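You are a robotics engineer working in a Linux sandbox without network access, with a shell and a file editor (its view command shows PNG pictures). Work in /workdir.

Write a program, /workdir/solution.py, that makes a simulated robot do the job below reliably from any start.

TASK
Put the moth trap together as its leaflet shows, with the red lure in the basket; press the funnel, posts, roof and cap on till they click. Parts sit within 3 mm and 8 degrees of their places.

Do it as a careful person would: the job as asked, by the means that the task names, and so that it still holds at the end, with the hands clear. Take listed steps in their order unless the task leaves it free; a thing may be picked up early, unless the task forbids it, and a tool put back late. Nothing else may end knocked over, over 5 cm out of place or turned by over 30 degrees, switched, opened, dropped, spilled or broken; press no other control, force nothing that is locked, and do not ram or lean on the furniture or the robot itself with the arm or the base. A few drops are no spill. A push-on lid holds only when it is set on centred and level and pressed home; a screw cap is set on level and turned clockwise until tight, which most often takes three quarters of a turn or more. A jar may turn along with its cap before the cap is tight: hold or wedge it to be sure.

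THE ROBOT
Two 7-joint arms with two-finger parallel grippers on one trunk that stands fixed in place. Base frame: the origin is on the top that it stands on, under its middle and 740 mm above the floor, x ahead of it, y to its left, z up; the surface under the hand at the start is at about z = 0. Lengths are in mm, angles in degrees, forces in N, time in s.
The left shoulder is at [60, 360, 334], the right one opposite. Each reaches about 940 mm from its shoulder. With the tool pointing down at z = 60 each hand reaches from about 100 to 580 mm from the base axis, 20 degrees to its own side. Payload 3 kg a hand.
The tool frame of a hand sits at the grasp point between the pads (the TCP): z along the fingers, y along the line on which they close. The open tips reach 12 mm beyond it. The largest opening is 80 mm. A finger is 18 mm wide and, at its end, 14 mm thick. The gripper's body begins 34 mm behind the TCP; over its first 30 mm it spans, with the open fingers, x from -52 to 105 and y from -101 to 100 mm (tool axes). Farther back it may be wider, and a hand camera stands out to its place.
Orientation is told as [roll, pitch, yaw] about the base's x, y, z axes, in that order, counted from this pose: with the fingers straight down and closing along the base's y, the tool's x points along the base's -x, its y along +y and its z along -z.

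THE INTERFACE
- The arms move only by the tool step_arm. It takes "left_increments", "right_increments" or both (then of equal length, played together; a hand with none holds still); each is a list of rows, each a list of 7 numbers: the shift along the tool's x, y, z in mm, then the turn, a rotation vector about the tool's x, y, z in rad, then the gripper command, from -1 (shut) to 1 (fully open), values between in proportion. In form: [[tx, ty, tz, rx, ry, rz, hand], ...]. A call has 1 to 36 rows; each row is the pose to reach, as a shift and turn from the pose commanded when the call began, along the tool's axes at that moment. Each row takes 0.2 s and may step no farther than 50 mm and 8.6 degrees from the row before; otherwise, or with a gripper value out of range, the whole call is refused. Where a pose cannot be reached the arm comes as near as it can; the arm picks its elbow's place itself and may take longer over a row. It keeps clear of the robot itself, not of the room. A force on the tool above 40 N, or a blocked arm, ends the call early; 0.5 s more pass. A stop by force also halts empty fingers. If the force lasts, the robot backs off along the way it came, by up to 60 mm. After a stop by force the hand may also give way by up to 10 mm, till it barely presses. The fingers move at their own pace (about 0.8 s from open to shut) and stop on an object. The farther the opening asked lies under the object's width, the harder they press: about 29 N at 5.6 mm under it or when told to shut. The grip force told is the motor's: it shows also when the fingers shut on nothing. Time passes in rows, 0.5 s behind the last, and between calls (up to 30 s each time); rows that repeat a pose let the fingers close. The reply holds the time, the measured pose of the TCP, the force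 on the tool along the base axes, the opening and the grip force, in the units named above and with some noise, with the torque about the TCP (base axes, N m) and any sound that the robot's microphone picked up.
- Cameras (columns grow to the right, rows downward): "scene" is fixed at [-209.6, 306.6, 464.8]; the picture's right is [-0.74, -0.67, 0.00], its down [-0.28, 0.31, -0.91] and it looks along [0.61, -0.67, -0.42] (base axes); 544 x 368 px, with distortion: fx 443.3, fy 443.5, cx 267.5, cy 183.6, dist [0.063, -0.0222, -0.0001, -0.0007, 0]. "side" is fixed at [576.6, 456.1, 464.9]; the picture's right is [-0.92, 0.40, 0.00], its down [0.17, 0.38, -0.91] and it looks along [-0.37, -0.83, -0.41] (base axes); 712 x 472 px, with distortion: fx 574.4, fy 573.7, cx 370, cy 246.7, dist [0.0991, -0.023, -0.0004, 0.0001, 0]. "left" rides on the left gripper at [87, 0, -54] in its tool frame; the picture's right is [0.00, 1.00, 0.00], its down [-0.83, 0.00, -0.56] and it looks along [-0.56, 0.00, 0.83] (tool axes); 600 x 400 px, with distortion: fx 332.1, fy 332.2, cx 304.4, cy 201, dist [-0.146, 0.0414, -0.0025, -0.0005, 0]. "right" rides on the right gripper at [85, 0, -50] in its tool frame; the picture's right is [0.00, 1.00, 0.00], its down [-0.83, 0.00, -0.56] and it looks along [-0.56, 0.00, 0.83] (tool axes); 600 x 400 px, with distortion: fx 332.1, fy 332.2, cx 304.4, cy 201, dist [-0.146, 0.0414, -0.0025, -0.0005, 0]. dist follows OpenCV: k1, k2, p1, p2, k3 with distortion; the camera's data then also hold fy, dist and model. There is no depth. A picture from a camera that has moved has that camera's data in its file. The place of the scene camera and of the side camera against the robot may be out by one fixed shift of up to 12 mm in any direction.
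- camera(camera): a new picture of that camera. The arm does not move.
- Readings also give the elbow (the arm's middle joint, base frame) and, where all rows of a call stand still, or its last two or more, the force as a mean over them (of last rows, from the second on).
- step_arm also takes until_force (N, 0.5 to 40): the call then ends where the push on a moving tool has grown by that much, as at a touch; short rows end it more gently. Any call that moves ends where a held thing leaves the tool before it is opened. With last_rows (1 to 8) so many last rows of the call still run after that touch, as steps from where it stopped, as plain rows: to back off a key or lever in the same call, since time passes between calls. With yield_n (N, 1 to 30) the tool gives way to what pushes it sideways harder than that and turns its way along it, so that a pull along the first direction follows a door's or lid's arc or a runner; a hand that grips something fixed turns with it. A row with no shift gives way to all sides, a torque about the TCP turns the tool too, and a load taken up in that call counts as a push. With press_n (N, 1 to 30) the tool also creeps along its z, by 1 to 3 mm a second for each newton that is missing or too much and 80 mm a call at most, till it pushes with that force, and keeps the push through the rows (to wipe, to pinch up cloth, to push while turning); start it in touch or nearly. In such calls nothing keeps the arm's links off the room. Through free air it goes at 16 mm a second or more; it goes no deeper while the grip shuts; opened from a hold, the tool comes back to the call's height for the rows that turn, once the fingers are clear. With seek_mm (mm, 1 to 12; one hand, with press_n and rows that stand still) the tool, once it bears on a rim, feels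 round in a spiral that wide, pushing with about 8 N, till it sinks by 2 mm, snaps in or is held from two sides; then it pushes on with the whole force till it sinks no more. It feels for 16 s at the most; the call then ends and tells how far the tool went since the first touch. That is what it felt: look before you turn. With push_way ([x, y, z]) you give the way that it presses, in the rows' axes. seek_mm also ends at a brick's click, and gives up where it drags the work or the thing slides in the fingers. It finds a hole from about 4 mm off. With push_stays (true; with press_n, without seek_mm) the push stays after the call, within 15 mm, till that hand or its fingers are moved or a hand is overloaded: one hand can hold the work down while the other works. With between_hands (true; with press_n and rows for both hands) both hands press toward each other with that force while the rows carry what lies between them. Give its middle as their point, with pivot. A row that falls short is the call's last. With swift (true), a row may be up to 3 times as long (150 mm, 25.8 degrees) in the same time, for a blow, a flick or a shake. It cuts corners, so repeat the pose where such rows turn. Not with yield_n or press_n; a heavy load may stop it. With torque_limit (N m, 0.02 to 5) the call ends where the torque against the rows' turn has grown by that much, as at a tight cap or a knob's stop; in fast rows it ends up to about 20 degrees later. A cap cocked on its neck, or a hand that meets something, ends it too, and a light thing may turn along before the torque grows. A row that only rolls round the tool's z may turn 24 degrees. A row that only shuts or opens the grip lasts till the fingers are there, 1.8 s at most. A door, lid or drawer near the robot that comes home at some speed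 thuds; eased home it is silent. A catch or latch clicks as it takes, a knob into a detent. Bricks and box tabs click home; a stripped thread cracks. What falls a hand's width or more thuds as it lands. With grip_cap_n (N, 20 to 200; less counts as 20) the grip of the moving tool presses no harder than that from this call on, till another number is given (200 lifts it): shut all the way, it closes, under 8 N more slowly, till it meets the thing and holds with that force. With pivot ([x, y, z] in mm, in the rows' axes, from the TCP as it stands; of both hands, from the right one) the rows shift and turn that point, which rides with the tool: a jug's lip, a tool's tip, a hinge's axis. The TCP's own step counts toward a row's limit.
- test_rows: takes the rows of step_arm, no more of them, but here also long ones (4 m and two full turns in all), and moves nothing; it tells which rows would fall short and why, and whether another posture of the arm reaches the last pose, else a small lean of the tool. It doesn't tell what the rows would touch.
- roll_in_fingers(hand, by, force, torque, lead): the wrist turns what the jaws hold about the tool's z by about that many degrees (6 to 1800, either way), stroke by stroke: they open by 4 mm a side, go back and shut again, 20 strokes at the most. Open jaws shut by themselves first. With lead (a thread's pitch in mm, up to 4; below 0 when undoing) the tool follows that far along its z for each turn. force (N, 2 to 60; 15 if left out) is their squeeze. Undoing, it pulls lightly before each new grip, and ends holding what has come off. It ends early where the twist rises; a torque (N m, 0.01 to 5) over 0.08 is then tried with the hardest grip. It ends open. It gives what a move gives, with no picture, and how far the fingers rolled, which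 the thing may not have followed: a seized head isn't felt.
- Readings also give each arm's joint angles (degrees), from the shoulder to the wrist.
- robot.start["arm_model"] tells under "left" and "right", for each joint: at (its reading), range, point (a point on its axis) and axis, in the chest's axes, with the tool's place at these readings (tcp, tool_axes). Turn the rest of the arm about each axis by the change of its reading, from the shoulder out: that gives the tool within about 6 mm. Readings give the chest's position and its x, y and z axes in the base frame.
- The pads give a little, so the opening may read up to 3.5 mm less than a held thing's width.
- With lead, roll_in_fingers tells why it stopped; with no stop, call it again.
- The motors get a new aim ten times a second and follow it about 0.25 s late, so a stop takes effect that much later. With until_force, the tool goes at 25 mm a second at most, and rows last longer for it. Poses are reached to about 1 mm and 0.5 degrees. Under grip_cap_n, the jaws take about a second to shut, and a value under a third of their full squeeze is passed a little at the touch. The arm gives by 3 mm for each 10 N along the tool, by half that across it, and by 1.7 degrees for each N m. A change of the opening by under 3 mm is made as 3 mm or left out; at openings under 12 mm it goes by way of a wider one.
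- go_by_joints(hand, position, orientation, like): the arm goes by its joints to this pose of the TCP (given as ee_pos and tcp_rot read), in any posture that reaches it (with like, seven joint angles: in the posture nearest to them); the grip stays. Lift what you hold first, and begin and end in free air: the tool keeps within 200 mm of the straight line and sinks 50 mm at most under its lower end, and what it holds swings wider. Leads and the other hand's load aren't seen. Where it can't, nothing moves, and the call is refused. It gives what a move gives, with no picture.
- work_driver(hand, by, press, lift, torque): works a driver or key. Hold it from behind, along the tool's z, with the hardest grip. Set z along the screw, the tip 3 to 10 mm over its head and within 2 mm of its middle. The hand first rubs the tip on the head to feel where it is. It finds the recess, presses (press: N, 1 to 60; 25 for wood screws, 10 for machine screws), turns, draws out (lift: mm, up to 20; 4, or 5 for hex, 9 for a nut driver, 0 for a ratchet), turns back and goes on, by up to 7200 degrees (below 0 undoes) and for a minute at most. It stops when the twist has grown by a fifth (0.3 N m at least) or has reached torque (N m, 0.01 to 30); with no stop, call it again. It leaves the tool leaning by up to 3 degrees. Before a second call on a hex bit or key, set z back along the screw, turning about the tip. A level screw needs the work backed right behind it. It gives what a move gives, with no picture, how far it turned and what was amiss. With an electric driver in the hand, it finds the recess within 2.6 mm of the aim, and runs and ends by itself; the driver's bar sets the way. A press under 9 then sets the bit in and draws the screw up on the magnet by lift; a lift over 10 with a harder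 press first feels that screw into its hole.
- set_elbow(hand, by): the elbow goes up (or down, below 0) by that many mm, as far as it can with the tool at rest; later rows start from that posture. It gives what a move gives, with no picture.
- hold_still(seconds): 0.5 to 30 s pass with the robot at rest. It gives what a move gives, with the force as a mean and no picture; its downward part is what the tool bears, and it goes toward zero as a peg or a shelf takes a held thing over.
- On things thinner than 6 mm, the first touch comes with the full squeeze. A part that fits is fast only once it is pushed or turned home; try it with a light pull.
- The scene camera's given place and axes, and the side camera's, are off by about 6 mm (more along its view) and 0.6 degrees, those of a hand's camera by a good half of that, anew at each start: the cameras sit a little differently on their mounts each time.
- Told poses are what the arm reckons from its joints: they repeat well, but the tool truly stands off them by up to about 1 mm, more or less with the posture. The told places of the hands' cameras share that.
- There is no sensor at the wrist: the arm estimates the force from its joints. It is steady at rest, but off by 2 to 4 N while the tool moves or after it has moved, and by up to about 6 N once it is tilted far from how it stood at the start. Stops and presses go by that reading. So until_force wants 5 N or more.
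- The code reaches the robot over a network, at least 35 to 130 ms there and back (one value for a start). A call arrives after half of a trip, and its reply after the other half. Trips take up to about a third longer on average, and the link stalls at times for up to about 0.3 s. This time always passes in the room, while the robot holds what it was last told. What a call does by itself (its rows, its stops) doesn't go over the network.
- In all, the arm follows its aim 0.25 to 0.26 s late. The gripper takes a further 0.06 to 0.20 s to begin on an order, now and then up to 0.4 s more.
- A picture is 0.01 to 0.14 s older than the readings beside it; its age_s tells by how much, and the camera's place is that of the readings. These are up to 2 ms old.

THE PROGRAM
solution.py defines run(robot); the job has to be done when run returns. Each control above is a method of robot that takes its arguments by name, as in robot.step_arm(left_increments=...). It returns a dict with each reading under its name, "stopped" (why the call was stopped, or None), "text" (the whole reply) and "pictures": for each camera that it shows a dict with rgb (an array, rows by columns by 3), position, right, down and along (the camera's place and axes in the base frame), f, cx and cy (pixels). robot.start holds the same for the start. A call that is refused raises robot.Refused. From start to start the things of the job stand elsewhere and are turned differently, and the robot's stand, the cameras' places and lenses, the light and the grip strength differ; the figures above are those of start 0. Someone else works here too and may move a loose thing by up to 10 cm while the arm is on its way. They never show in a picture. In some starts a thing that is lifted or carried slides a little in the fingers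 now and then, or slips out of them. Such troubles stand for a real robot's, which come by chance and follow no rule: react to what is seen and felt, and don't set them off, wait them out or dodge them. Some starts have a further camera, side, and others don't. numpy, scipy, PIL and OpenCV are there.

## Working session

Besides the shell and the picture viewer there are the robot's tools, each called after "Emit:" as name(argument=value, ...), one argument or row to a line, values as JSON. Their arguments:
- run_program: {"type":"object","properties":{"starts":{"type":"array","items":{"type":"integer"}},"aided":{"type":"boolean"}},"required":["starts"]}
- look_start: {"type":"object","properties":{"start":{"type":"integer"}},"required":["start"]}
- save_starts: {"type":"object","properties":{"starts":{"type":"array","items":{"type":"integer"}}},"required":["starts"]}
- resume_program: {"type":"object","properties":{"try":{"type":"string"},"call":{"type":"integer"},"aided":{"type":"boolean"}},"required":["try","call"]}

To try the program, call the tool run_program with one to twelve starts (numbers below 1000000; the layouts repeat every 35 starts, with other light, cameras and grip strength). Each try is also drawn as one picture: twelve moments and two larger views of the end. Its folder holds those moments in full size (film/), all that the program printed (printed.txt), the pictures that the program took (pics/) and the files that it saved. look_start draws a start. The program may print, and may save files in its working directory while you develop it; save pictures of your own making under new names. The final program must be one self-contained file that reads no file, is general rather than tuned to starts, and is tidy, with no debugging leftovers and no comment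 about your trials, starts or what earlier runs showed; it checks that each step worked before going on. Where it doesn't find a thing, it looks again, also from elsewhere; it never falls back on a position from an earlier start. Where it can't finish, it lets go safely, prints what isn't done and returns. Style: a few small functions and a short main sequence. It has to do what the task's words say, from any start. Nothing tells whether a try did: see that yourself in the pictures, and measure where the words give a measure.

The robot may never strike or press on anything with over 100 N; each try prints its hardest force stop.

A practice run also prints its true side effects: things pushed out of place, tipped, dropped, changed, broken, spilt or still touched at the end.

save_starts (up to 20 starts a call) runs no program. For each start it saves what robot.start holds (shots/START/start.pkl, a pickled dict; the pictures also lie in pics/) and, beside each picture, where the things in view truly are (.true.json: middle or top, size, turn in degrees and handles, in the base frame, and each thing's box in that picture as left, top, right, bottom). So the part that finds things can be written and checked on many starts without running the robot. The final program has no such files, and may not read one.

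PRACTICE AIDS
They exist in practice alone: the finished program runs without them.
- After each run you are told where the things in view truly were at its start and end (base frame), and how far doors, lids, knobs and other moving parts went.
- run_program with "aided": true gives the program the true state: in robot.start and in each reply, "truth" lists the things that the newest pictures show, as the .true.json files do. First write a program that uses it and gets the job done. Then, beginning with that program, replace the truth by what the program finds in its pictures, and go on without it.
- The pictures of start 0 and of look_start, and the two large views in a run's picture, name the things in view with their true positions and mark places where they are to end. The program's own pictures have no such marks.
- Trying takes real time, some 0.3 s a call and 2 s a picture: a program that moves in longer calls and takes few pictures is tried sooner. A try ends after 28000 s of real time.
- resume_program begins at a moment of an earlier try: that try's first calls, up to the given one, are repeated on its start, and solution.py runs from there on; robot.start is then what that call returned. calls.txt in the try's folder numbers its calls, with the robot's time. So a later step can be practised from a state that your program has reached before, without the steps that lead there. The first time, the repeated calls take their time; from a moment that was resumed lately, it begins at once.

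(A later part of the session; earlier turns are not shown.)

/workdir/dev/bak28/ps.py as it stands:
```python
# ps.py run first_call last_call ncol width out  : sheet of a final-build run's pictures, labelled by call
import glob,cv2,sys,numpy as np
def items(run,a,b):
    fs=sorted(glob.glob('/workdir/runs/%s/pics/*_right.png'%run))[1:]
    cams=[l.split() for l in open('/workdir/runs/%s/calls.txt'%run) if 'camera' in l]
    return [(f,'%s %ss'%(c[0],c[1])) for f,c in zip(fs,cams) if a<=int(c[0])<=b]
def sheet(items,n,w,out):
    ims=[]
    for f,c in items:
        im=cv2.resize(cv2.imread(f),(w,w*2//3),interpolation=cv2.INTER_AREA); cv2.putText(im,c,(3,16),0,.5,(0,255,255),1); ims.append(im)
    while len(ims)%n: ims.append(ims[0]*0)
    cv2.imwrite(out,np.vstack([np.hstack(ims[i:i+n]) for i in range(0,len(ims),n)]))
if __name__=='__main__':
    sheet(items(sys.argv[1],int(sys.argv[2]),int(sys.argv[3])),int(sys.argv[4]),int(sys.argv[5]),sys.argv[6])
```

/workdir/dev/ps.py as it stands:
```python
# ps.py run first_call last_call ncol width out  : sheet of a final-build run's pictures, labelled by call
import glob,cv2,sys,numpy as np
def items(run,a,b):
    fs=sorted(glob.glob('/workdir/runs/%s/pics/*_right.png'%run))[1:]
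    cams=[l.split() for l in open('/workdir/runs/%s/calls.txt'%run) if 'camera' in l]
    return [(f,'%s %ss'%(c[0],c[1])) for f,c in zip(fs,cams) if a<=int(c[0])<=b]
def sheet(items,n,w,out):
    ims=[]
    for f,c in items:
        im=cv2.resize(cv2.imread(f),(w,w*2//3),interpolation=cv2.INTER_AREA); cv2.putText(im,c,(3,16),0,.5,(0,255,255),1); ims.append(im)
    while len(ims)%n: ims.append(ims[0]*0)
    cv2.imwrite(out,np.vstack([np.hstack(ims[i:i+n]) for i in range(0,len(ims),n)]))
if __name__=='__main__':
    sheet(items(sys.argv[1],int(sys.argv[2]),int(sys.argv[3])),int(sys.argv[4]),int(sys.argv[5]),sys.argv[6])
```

View /workdir/runs/031_start304/film.png

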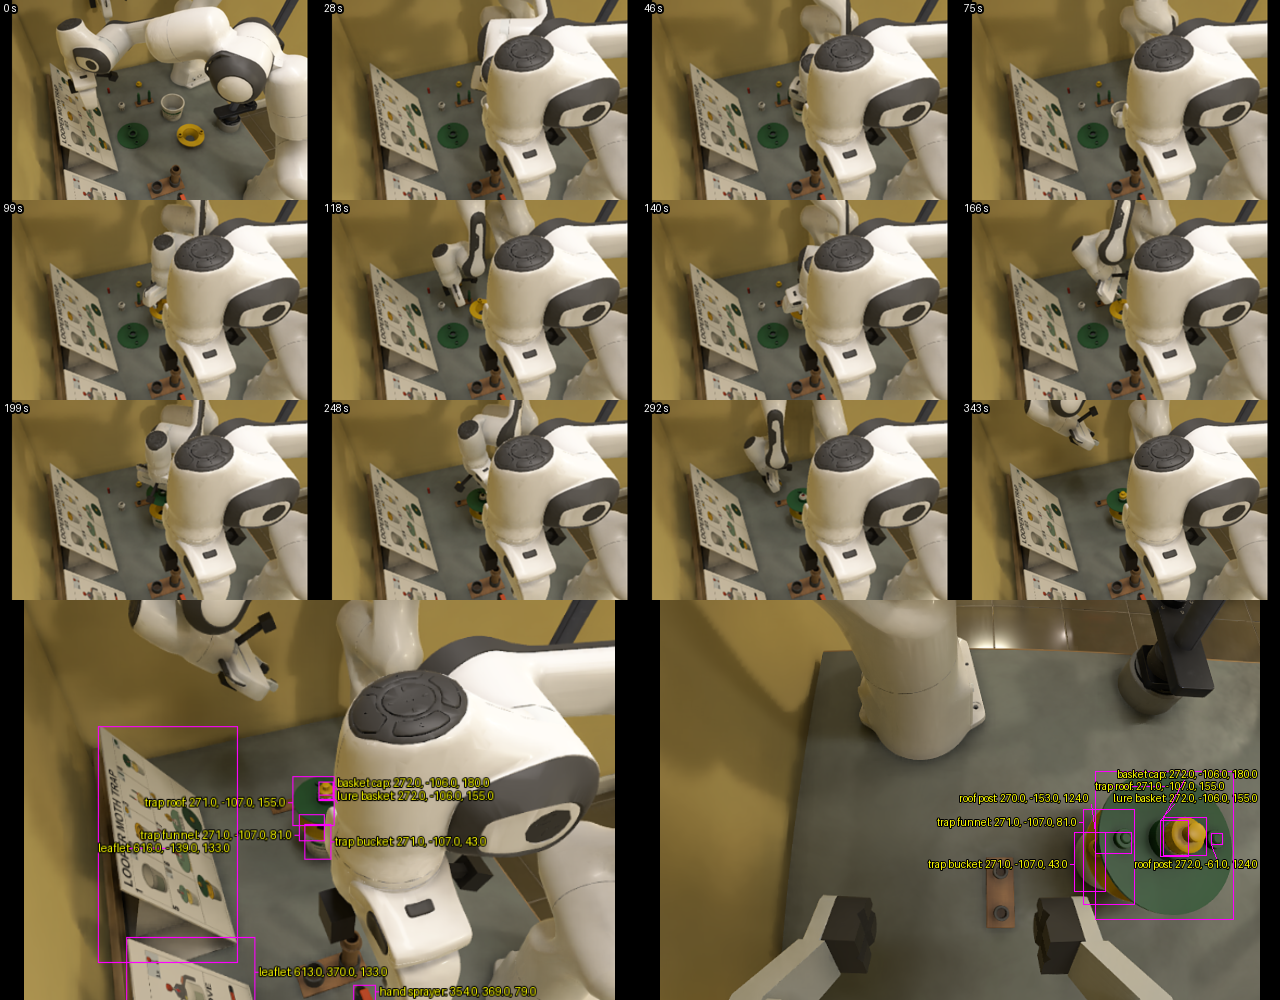

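```bash
cd /workdir && ls runs/031_start304 runs/031_start304/film; awk '{printf "%s | ", substr($0,1,44); if (NR%4==0) print ""}' runs/031_start304/calls.txt | head -60
```

```text
runs/031_start304:
calls.txt
film
film.png
pics
printed.txt
solution.py

runs/031_start304/film:
00_0s.png
01_28s.png
02_46s.png
03_75s.png
04_99s.png
05_118s.png
06_140s.png
07_166s.png
08_199s.png
09_248s.png
10_292s.png
11_343s.png
1 1.6 s step_arm | 2 4.9 s step_arm | 3 5.7 s step_arm | 4 7.4 s go_by_joints | 
5 7.5 s camera | 6 8.8 s go_by_joints | 7 8.9 s camera | 8 10.2 s go_by_joints | 
9 10.3 s camera | 10 12.6 s go_by_joints | 11 12.7 s camera | 12 14.9 s go_by_joints | 
13 15.0 s camera | 14 16.7 s go_by_joints | 15 16.8 s camera | 16 28.3 s step_arm | 
17 34.1 s go_by_joints | 18 36.0 s go_by_joints | 19 36.1 s camera | 20 38.4 s step_arm | 
21 38.5 s camera | 22 40.7 s step_arm | 23 41.8 s step_arm | 24 41.9 s camera | 
25 44.3 s step_arm | 26 45.7 s go_by_joints | 27 45.9 s camera | 28 48.3 s step_arm | 
29 51.0 s step_arm | 30 52.2 s step_arm | 31 53.9 s step_arm | 32 54.0 s camera | 
33 55.3 s step_arm | 34 61.0 s go_by_joints | 35 64.1 s go_by_joints | 36 64.2 s camera | 
37 68.4 s step_arm | 38 68.5 s camera | 39 70.7 s step_arm | 40 71.9 s step_arm | 
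41 72.1 s camera | 42 74.6 s step_arm | 43 78.7 s go_by_joints | 44 82.3 s go_by_joints | 
45 82.5 s camera | 46 84.3 s step_arm | 47 85.5 s step_arm | 48 85.6 s camera | 
49 87.2 s step_arm | 50 87.3 s camera | 51 91.9 s step_arm | 52 92.9 s step_arm | 
53 94.7 s step_arm | 54 94.8 s camera | 55 96.5 s step_arm | 56 98.7 s go_by_joints | 
57 98.8 s camera | 58 101.6 s step_arm | 59 103.4 s step_arm | 60 104.9 s step_arm | 
61 106.7 s step_arm | 62 107.9 s step_arm | 63 111.3 s go_by_joints | 64 113.6 s go_by_joints | 
65 113.7 s camera | 66 116.0 s step_arm | 67 116.1 s camera | 68 118.1 s step_arm | 
69 119.3 s step_arm | 70 119.4 s camera | 71 121.9 s step_arm | 72 123.2 s go_by_joints | 
73 125.1 s go_by_joints | 74 125.2 s camera | 75 126.7 s step_arm | 76 127.7 s step_arm | 
77 128.0 s camera | 78 129.5 s step_arm | 79 129.6 s camera | 80 132.6 s step_arm | 
81 135.4 s step_arm | 82 138.2 s step_arm | 83 140.2 s step_arm | 84 141.8 s step_arm | 
85 141.9 s camera | 86 143.3 s step_arm | 87 146.2 s go_by_joints | 88 148.2 s go_by_joints | 
89 148.3 s camera | 90 150.6 s step_arm | 91 150.7 s camera | 92 152.7 s step_arm | 
93 153.9 s step_arm | 94 154.0 s camera | 95 156.4 s step_arm | 96 157.8 s go_by_joints | 
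97 159.1 s go_by_joints | 98 159.2 s camera | 99 160.7 s step_arm | 100 161.7 s step_arm | 
101 161.8 s camera | 102 163.2 s step_arm | 103 163.4 s camera | 104 166.4 s step_arm | 
105 169.2 s step_arm | 106 170.8 s step_arm | 107 172.6 s step_arm | 108 172.7 s camera | 
109 174.5 s step_arm | 110 179.0 s go_by_joints | 111 182.4 s go_by_joints | 112 182.5 s camera | 
113 186.3 s step_arm | 114 186.4 s camera | 115 188.4 s step_arm | 116 190.2 s step_arm | 
117 190.3 s camera | 118 192.7 s step_arm | 119 195.3 s go_by_joints | 120 196.5 s go_by_joints | 
121 196.7 s camera | 122 198.5 s step_arm | 123 199.6 s step_arm | 124 199.7 s camera | 
125 201.3 s step_arm | 126 201.4 s camera | 127 204.7 s step_arm | 128 207.6 s step_arm | 
129 210.4 s step_arm | 130 212.0 s step_arm | 131 213.6 s step_arm | 132 213.7 s camera | 
133 215.3 s step_arm | 134 218.9 s go_by_joints | 135 220.3 s go_by_joints | 136 220.4 s camera | 
137 222.7 s step_arm | 138 222.8 s camera | 139 224.9 s step_arm | 140 226.7 s step_arm | 
141 226.8 s camera | 142 229.2 s step_arm | 143 230.9 s go_by_joints | 144 232.1 s go_by_joints | 
145 232.3 s camera | 146 233.9 s step_arm | 147 234.9 s step_arm | 148 235.0 s camera | 
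149 236.7 s step_arm | 150 236.8 s camera | 151 241.9 s step_arm | 152 244.8 s step_arm | 
153 246.5 s step_arm | 154 248.1 s step_arm | 155 248.2 s camera | 156 249.9 s step_arm | 
157 254.7 s go_by_joints | 158 257.5 s go_by_joints | 159 257.6 s camera | 160 259.8 s step_arm | 
161 259.9 s camera | 162 262.1 s step_arm | 163 263.3 s step_arm | 164 263.4 s camera | 
165 265.8 s step_arm | 166 267.7 s go_by_joints | 167 269.1 s go_by_joints | 168 269.2 s camera | 
169 270.7 s step_arm | 170 271.8 s step_arm | 171 271.9 s camera | 172 273.4 s step_arm | 
173 273.5 s camera | 174 276.7 s step_arm | 175 277.9 s step_arm | 176 279.6 s step_arm | 
177 279.7 s camera | 178 281.3 s step_arm | 179 284.9 s go_by_joints | 180 286.6 s go_by_joints | 
181 286.7 s camera | 182 288.9 s step_arm | 183 289.1 s camera | 184 291.1 s step_arm | 
185 292.3 s step_arm | 186 292.4 s camera | 187 294.8 s step_arm | 188 296.2 s go_by_joints | 
189 297.4 s step_arm | 190 299.3 s step_arm | 191 299.4 s camera | 192 306.6 s step_arm | 
193 309.9 s go_by_joints | 194 310.0 s camera | 195 314.7 s step_arm | 196 314.8 s camera | 
197 316.8 s step_arm | 198 318.0 s step_arm | 199 318.1 s camera | 200 320.6 s step_arm | 
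201 322.2 s go_by_joints | 202 323.9 s go_by_joints | 203 324.0 s camera | 204 325.5 s step_arm | 
205 326.6 s step_arm | 206 326.7 s camera | 207 328.2 s step_arm | 208 328.3 s camera | 
209 331.3 s step_arm | 210 334.1 s step_arm | 211 336.9 s step_arm | 212 338.9 s step_arm | 
213 340.5 s step_arm | 214 340.6 s camera | 215 342.9 s go_by_joints | 
```

```bash
cd /workdir; sed -n '/^def press_home/,/^$/p' solution.py; grep -n "press_n\|until_force\|stopped" solution.py; cd dev; python3 ps.py 031_start304 179 215 4 320 /tmp/s304.png
```

```text
284:        self.stopped = reply["stopped"]
363:            if self.stopped:
364:                raise Trouble("the arm was stopped on its way")
392:        self.step(self.pose, wait=10, press_n=force, push_way=(-self.pose[2, :3]).tolist(), **options)
1177:                    arm.step(goal, pace=5 if height else 3, until_force=10)
1219:        arm.step(raised(pose @ inv(self.hold), 12), pace=8, until_force=10)
1220:        arm.step(raised(pose @ inv(self.hold), -2), pace=2, until_force=5)
1285:            arm.step(raised(goal, low - 3 - part.rim), pace=2, until_force=6)
1324:        arm.step(raised(goal, max(height, 0) + 8), pace=6, until_force=8)
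1325:        arm.step(raised(goal, -3), pace=2, until_force=6)
1387:                arm.step(raised(arm.pose, -part.bottom(arm.pose @ self.hold)), pace=5, until_force=5)
```

View /tmp/s304.png

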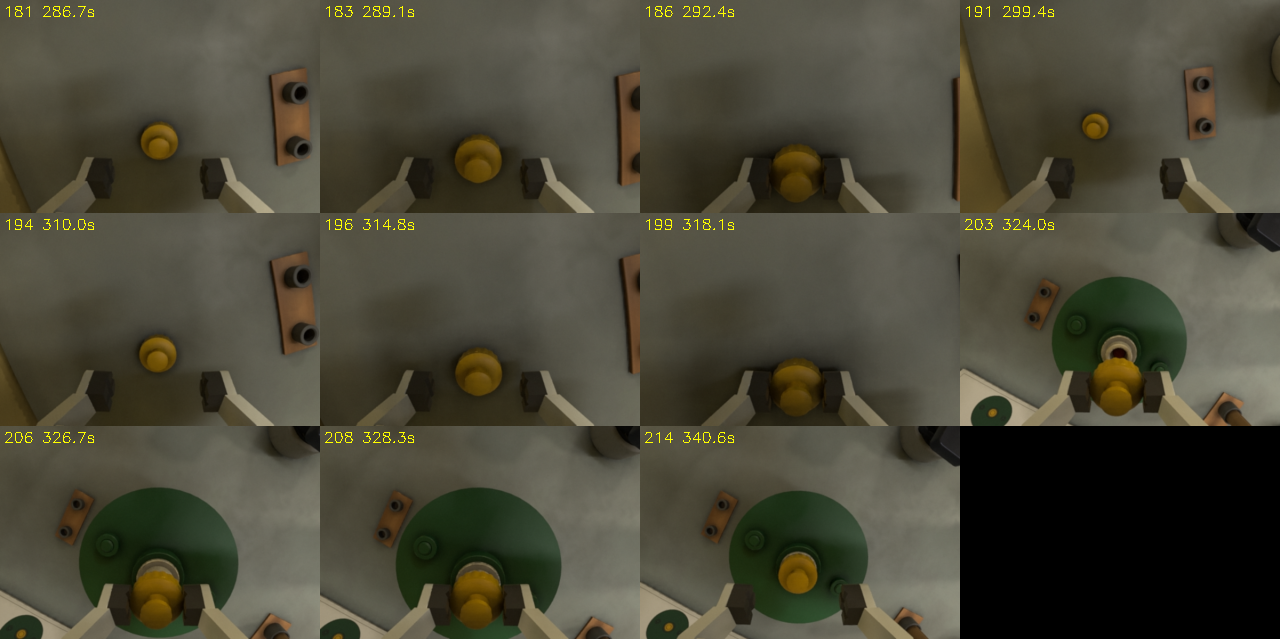

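```bash
cd /workdir && cmp solution.py dev/final_v4.py && cat > solution.py <<'E'
def run(robot):
    print(robot.start["stopped"])
    print(robot.start["text"][:900])
E
sed -n 1245,1352p dev/final_v4.py; sed -n 386,398p dev/final_v4.py
```

```text
    def bring(self, part):
        """Carries the held part over the trap, where it lets the trap be seen; gives its turn against the trap."""
        for further in (0, 80) * 3:
            _, turn = self.plan_turn(part, self.hold)
            if turn is None:
                raise Trouble("the arm does not reach the trap with the " + part.name)
            goal = part.over_seat(self.trap, part.rim + 40) @ turn @ inv(self.hold)
            aside = goal @ frame(({FUNNEL: -38, ROOF: -24}.get(part.shape, 0), 0, 0))
            self.arm.approach([(frame(-further * goal[:3, 0] * (1, 1, 0)) @ aside, 0), (goal, 40)])
            view = self.look()
            self.see_held(view)
            if self.see_trap(view) is not None:
                return turn
            if further:
                self.find_trap()
        raise Trouble("the trap is not to be made out")

    def line_up(self, part, turn):
        """Lowers the held part to just over the rim, looking on the way; gives the tool's pose at the rim."""
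        def goal():
            place = frame(part.over_seat(seen, part.rim)[:3, 3], (self.trap @ turn)[:3, :3])
            return place @ inv(self.hold)

        seen = self.trap
        self.arm.step(raised(goal(), 22))
        for gap, spread in ((12, 2), (5, 1)):
            self.arm.step(raised(goal(), gap), pace=6)
            view = self.look()
            self.see_held(view)
            fresh = self.see_trap(view, spread, 0.2 if part.shape is ROOF else spread)
            seen = seen if fresh is None else fresh
        return goal()

    def insert(self, part):
        """Lowers the held part onto its place, feels for the hole if it meets the rim, and pushes it in."""
        arm = self.arm
        for _ in range(4):
            goal = self.line_up(part, self.bring(part))
            low = part.low(self.hold)
            arm.step(raised(goal, low - 3 - part.rim), pace=2, until_force=6)
            if self.foot() > max(part.tight, low) + 3:
                arm.press(9, seek_mm=3)
            if self.foot() < max(part.tight, low) + 3 and self.push_in(part):
                return
            arm.step(raised(arm.pose, part.rim + 40 - self.foot()), pace=6)
        raise Trouble("the %s does not go in" % part.name)

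    def foot(self):
        """The height of the held part's foot."""
        return (self.arm.pose @ self.hold)[2, 3]

    def push_in(self, part):
        """Presses the held part down; tells whether it has gone in."""
        for force in () if part.shape in (FUNNEL, LURE) else (15, 22, 30, 30, 30):
            before = self.foot()
            if self.arm.clicked():
                break
            self.arm.press(force)
            if before - self.foot() < 0.5 and force == 30 or not part.clicks and self.foot() < part.seat[2, 3] + 2:
                break
        return self.foot() < part.rim - 3

    def hover(self, part):
        """Holds the fingers over a part on the trap; gives the tool's pose, in the part's frame, for pressing on it."""
        wide = part.shape is FUNNEL
        self.arm.open_to(80 if wide else 8 if part.shape is ROOF else 0)
        yaws = [yaw + skew for yaw in (0, 180) for skew in (-30, 0, 30)] if wide else ALL_ROUND
        goals = [tool_pose((0, 0, (29.9 if wide else part.shape.height) + 12), yaw) for yaw in yaws]
        for _ in range(3):
            index = self.arm.approach([(self.trap @ part.seat @ goal, 0) for goal in goals], HOVER)
            if wide or self.see_trap(self.look()) is not None:
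                return goals[index]
            self.find_trap()
        raise Trouble("the trap is not to be made out")

    def press_on_top(self, goal, height):
        """Presses a part down with the fingertips, from a height over the tool pose at which it is home."""
        arm = self.arm
        arm.step(raised(goal, max(height, 0) + 8), pace=6, until_force=8)
        arm.step(raised(goal, -3), pace=2, until_force=6)
        for force in (12, 20, 27, 30, 30):
            if not arm.clicked():
                arm.press(force)
        self.rise(arm.pose)

    def at_seat(self, part):
        """Whether a part has been left at its place on the trap, pressed home or not."""
        known = part.pose is not None and self.trap is not None
        return known and norm((part.pose - self.trap @ part.seat)[:2, 3]) < 10

    def mount_part(self, part):
        """Fetches a part and puts it on the trap, or presses it there; tells whether it is home."""
        def home(height):
            return height is not None and height < 2.5 and (self.arm.clicked() or not part.clicks)

        if not self.at_seat(part):
            stop = self.take(part)
            if stop is not None:
                self.set_down(part, stop)
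                return False
            self.insert(part)
            self.let_go(part)
        if home(self.height_over_seat(part)):
            return True
        touch, height = self.hover(part), self.height_over_seat(part)
        if height is None:
            part.fallen = True

    def miss(self, goal):
        return norm(self.pose[:3, 3] - goal[:3, 3])

    def press(self, force, **options):
        """Pushes straight down for two seconds."""
        self.step(self.pose, wait=10, press_n=force, push_way=(-self.pose[2, :3]).tolist(), **options)

    def clicked(self):
        return "snap" in self.heard or "click" in self.heard

    def open_to(self, width):
        self.grip = float(np.clip(width / 40 - 1, -1, 1))
```

Emit:
resume_program(
  try="031_start304",
  call=59,
)

```text
start 304: the program ran to its end; ended at 103 s after 0 calls; force stops 0; side effects: trap funnel is still touched; picture: runs/032_start304/film.png
truly, at the start (base frame, mm): trap bucket middle [214.0, -136.0, 43.0], turned 147.0 degrees; lure basket middle [426.0, -241.0, 22.0], turned -72.0 degrees; red lure middle [461.0, -374.0, 16.0], turned -12.0 degrees; trap funnel middle [191.0, 18.0, 22.0], turned -9.0 degrees; roof post middle [288.0, -250.0, 39.0], turned -90.0 degrees; roof post middle [340.0, -250.0, 39.0], turned -90.0 degrees; trap roof middle [418.0, -80.0, 9.0], turned -85.0 degrees; basket cap middle [305.0, -375.0, 13.0], turned -19.0 degrees; leaflet middle [616.0, -139.0, 133.0], turned -89.0 degrees; cracked barrel middle [329.0, 185.0, 58.0], turned -90.0 degrees
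truly, at the end (base frame, mm): trap bucket middle [270.0, -107.0, 43.0], turned -180.0 degrees; lure basket middle [426.0, -241.0, 22.0], turned -72.0 degrees; red lure middle [461.0, -374.0, 16.0], turned -12.0 degrees; trap funnel middle [270.0, -108.0, 82.0], turned 88.0 degrees; roof post middle [288.0, -250.0, 39.0], turned -90.0 degrees; roof post middle [340.0, -250.0, 39.0], turned -90.0 degrees; trap roof middle [418.0, -80.0, 9.0], turned -85.0 degrees; basket cap middle [305.0, -375.0, 13.0], turned -19.0 degrees; dosing cup middle [354.0, 370.0, 185.0], turned -90.0 degrees; cracked barrel middle [329.0, 185.0, 58.0], turned -90.0 degrees; lock ring middle [354.0, 370.0, 159.0], turned -90.0 degrees; leaflet middle [616.0, -139.0, 133.0], turned -89.0 degrees; hand sprayer middle [354.0, 369.0, 79.0], turned -90.0 degrees; leaflet middle [613.0, 370.0, 133.0], turned -90.0 degrees
stopped in row 6 (right hand): the force on the tool changed by as much as was asked; the commanded pose now lies on the row's line, as far along as the tool got
clock: 103.4
left_ee_pos: [400.5, 379.6, 479.3]
left_tcp_rot: [0.0, 0.0, 0.1]
left_contact_force: [0.2, 0.0, -0.6]
left_wrist_torque: [-0.09, 0.07, -0.06]
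left_opening: 79.9
left_grip_force: 0.1
left_joint angles: [19.8, -41.3, -16.0, 133.0, -10.5, 87.2, 8.2]
left_elbow: [-72.0, 432.0, 624.1]
right_ee_pos: [269.8, -107.5, 103.1]
right_tcp_rot: [0.2, -0.1, -62.2]
right_contact_force: [-1.0, 1.5, 0.6]
right_wrist_torque: [-0.04, -0.03, 0.0]
right_opening: 79.9
right_grip_force: 0.1
right_joint angles: [46.7, -5.1, 4.0, 169.0, 0.6, 15.9, 112.2]
right_elbow: [92.8, -316.7, 655.9]
right joints allow a turn about the tool's z of: [10.0, -330.0]
chest position: [-0.0, 0.1, 333.9]
chest axes: [[1.0, 0.0, 0.0], [0.0, 1.0, 0.0], [0.0, 0.0, 1.0]]
stopped in row 6 (right hand): the force on the tool changed by as much as was asked; the commanded pose now lies on the row's line, as far along as the t
```

```bash
cd /workdir && cp dev/final_v4.py solution.py && wc -l solution.py
```

```text
1408 solution.py
```

```bash
cd /workdir && cmp solution.py dev/final_v4.py && cmp solution.py runs/031_start304/solution.py && echo "solution.py is v4, as run in batch 031"
```

```text
solution.py is v4, as run in batch 031
```

```bash
cd /workdir && cat > solution.py <<'E'
def run(robot):
    print(robot.start["stopped"])
    print("\n".join(l for l in robot.start["text"].splitlines() if not l.startswith(("left", "chest"))))
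E
```

```text
(no output)
```

Emit:
resume_program(
  try="031_start304",
  call=60,
)

```text
start 304: the program ran to its end; ended at 105 s after 0 calls; force stops 1, the hardest at 40 N; side effects: trap funnel is still touched; picture: runs/033_start304/film.png
truly, at the start (base frame, mm): trap bucket middle [214.0, -136.0, 43.0], turned 147.0 degrees; lure basket middle [426.0, -241.0, 22.0], turned -72.0 degrees; red lure middle [461.0, -374.0, 16.0], turned -12.0 degrees; trap funnel middle [191.0, 18.0, 22.0], turned -9.0 degrees; roof post middle [288.0, -250.0, 39.0], turned -90.0 degrees; roof post middle [340.0, -250.0, 39.0], turned -90.0 degrees; trap roof middle [418.0, -80.0, 9.0], turned -85.0 degrees; basket cap middle [305.0, -375.0, 13.0], turned -19.0 degrees; leaflet middle [616.0, -139.0, 133.0], turned -89.0 degrees; cracked barrel middle [329.0, 185.0, 58.0], turned -90.0 degrees
truly, at the end (base frame, mm): trap bucket middle [270.0, -108.0, 43.0], turned -180.0 degrees; lure basket middle [426.0, -241.0, 22.0], turned -72.0 degrees; red lure middle [461.0, -374.0, 16.0], turned -12.0 degrees; trap funnel middle [270.0, -108.0, 81.0], turned 88.0 degrees; roof post middle [288.0, -250.0, 39.0], turned -90.0 degrees; roof post middle [340.0, -250.0, 39.0], turned -90.0 degrees; trap roof middle [418.0, -80.0, 9.0], turned -85.0 degrees; basket cap middle [305.0, -375.0, 13.0], turned -19.0 degrees; dosing cup middle [354.0, 370.0, 185.0], turned -90.0 degrees; cracked barrel middle [329.0, 185.0, 58.0], turned -90.0 degrees; lock ring middle [354.0, 370.0, 159.0], turned -90.0 degrees; leaflet middle [616.0, -139.0, 133.0], turned -89.0 degrees; hand sprayer middle [354.0, 369.0, 79.0], turned -90.0 degrees; leaflet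 middle [613.0, 370.0, 133.0], turned -90.0 degrees
stopped in row 5 (right hand): the force on the tool passed its limit at 40 N (the readings are from after the stop); the commanded pose is now the measured one
clock: 104.9
right_ee_pos: [269.7, -107.1, 101.9]
right_tcp_rot: [0.1, -0.1, -62.1]
right_contact_force: [0.0, 1.5, 2.0]
right_mean force: [-1.63, -0.43, 9.52]
right_wrist_torque: [0.06, 0.24, -0.05]
right_opening: 79.9
right_grip_force: 0.0
right_joint angles: [46.6, -4.7, 4.0, 168.9, 0.7, 15.7, 112.1]
right_elbow: [94.0, -314.7, 656.1]
right joints allow a turn about the tool's z of: [10.0, -330.0]
heard: snap
stops so far: 1, the hardest at 40 N
stopped in row 5 (right hand): the force on the tool passed its limit at 40 N (the readings are from after the stop); the commanded pose is now the measured one
```

```bash
cd /workdir && cp dev/final_v4.py solution.py && cmp solution.py runs/031_start280/solution.py && python3 -m py_compile solution.py
grep -n -i "open(\|truth\|imwrite\|pickle\|#dev\|start [0-9]\|trial" solution.py; grep -n "^import\|^from\|print(" solution.py; tail -22 solution.py
cd dev && python3 - <<'E'
from ps import *
its=[]
for s in (280,282,322,289,292,297,304,271,275,276,270,272):
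    it=items('031_start%d'%s,0,999)
    its.append((it[-1][0],'%d end'%s))
sheet(its,4,320,'/tmp/ends031.png')
E
for s in 289 322; do echo $s; awk '{printf "%s%s ", ($4=="camera"?$1:""), ($4=="camera"?"c":substr($4,1,1))}' ../runs/031_start$s/calls.txt; echo; done
```

```text
5:from itertools import product
7:import cv2
8:import numpy as np
9:from numpy.linalg import inv, norm, svd
10:from scipy.ndimage import distance_transform_edt
11:from scipy.sparse.csgraph import dijkstra
12:from scipy.spatial.transform import Rotation
1369:                print("Again, as", why)
1402:        print("The trap is together.")
1404:        print("Not done, as %s. Still to go on: %s." % (why, ", ".join(part.name for part in left)))
1408:        print("Not clear of the work:", why)
                arm.step(raised(arm.pose, -part.bottom(arm.pose @ self.hold)), pace=5, until_force=5)
            self.let_go(part)
        arm.approach([(tool_pose(*outlook), 0) for outlook in OUTLOOKS])


def run(robot):
    bench = Bench(robot)
    left = list(bench.parts)
    try:
        park_left_arm(robot)
        bench.survey()
        while left:
            step = bench.mount_part if bench.built() else bench.stand_bucket
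            bench.persist(step, left[0])
            left.pop(0)
        print("The trap is together.")
    except (Trouble, robot.Refused) as why:
        print("Not done, as %s. Still to go on: %s." % (why, ", ".join(part.name for part in left)))
    try:
        bench.stand_back()
    except Trouble as why:
        print("Not clear of the work:", why)
289
s s s g g 6c g 8c g 10c g 12c g 14c g 16c s g g g 21c s 23c s s 26c s g g 30c s s s s 35c s g g 39c s 41c s s 44c s s s 48c s g 51c s 53c s s 56c s g g 60c s s 63c s 65c s s s 69c s g 72c s s s s s s g g 81c s 83c s s 86c s g 89c s s 92c s 94c s s s s 99c s g g 103c s 105c s s 108c s g g 112c s s 115c s 117c s s s s 122c s g g 126c s 128c s s 131c s g g 135c s s 138c s 140c s s s s s 146c s g g g 151c s 153c s s 156c s g g g 161c s s 164c s 166c s s s s s s 173c s g g 177c s 179c s s 182c s s s 186c s g 189c s 191c s s 194c s s 197c s s 200c s 202c s s s 206c s g g 210c 211c s g g 215c s 217c s s 220c s g g 224c s s 227c s 229c s s s s 234c g 
322
s s s g g 6c g 8c g 10c g 12c g 14c g 16c s g g 20c s 22c s s 25c s g 28c s s s s 33c s g g 37c s 39c s s 42c s g g 46c s s 49c s 51c s s s 55c s g 58c s s s s s g g 66c s 68c s s 71c s g g 75c s s 78c s 80c s s s s 85c s g g 89c s 91c s s 94c s g g 98c s s 101c s 103c s s s s s 109c s g g 113c s 115c s s 118c s g g 122c s s 125c s 127c s s s s s 133c s g g 137c s 139c s s 142c s g s s 147c g 149c g 151c g 153c g 155c g 157c g 159c s g g 163c s 165c s s 168c s g g g 173c s s s s 178c s g g 182c s 184c s s 187c s g 190c s s 193c s 195c s s s s s s 202c s g g 206c s 208c s s 211c s g 214c s s 217c s 219c s s s 223c s g g 227c s 229c s s 232c s g g 236c s s 239c s 241c s s s s 246c g g 
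```

View /workdir/runs/031_start289/film.png

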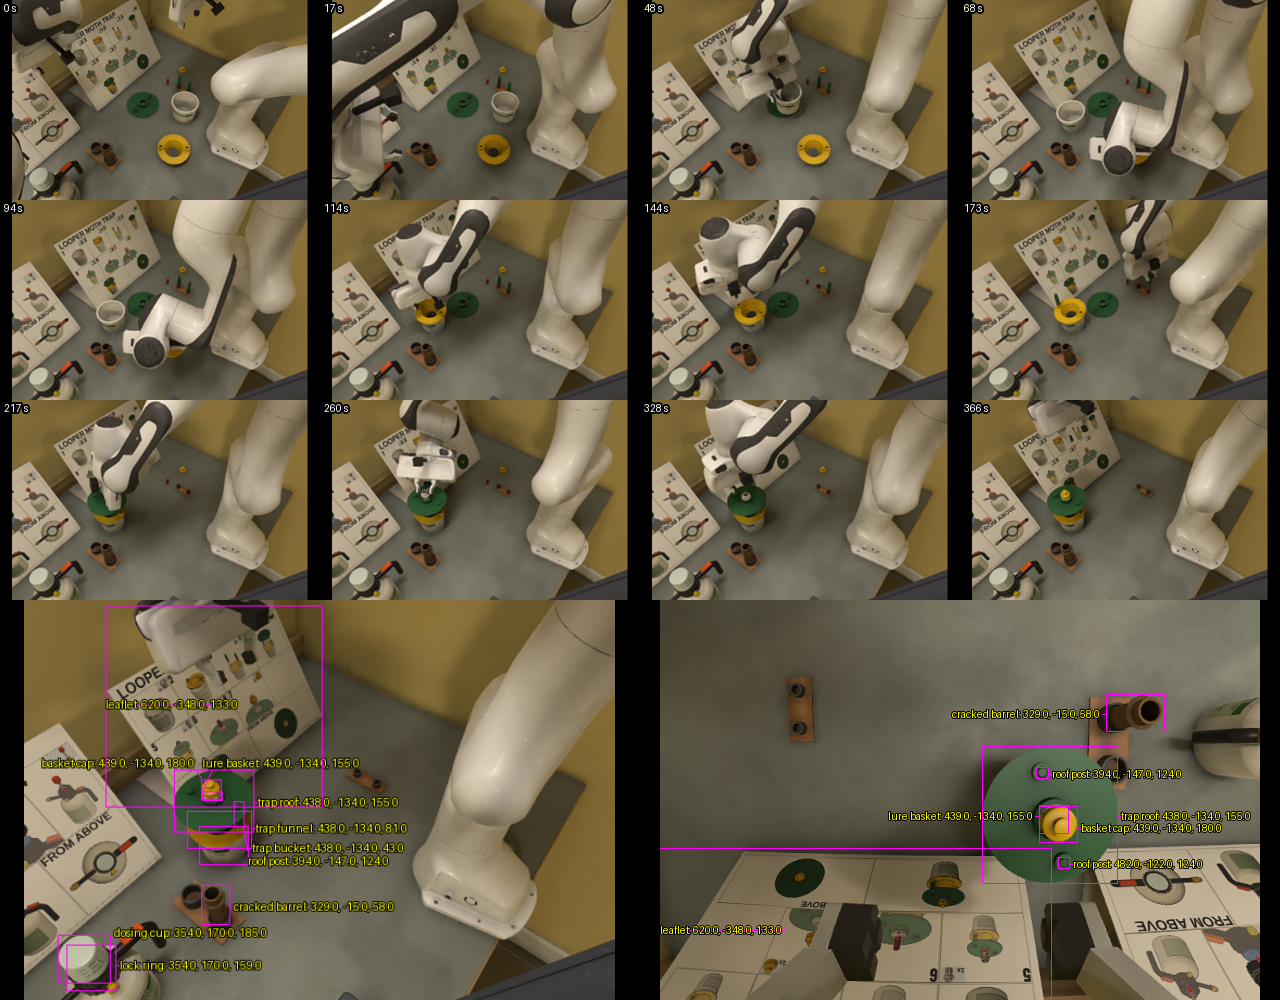

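```bash
cd /workdir/dev && python3 - <<'E'
from ps import *
its=[(f,'289 '+c) for f,c in items('031_start289',44,51)+items('031_start289',182,189)]
its=its[:6]+[(f,'322 '+c) for f,c in items('031_start322',139,165) if c.split()[0] in('142','147','151','159','163','165')]
sheet(its,4,320,'/tmp/slips031.png')
E
```

```text
(no output)
```

View /tmp/ends031.png

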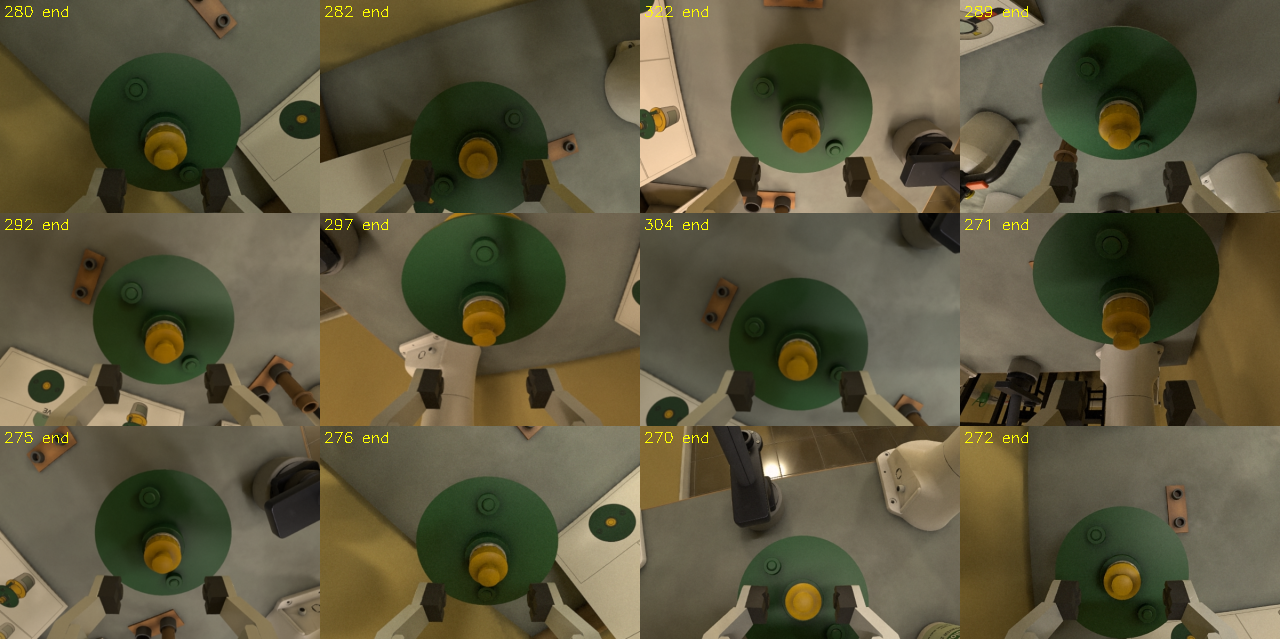

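View /tmp/slips031.png

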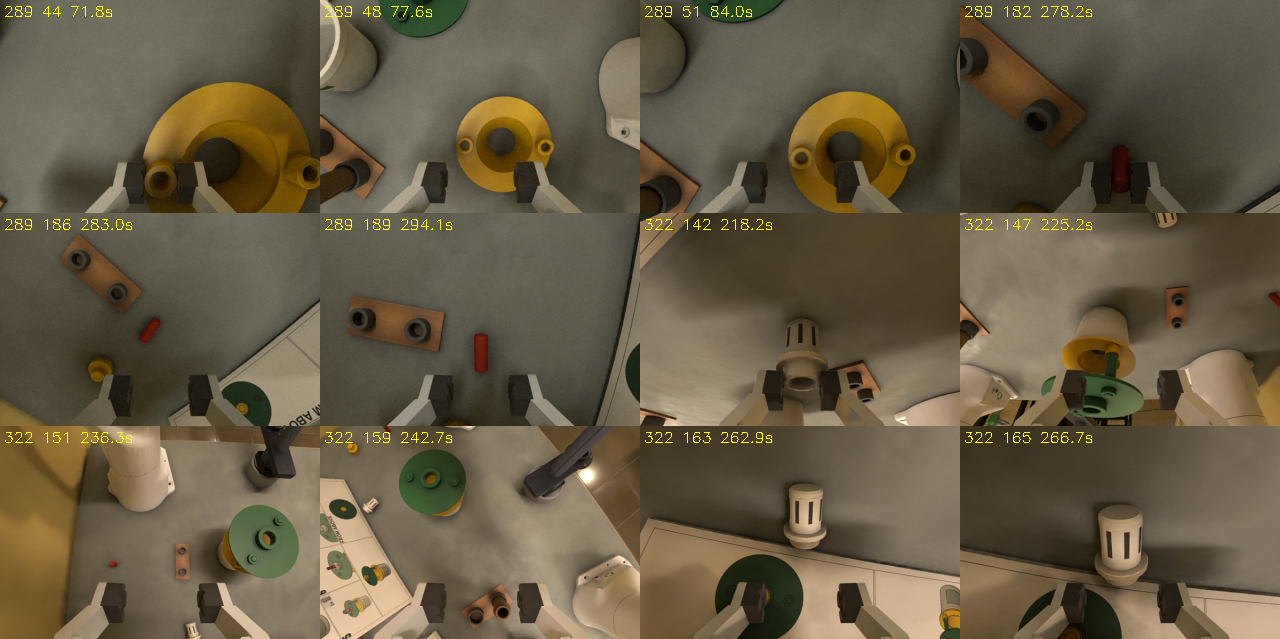

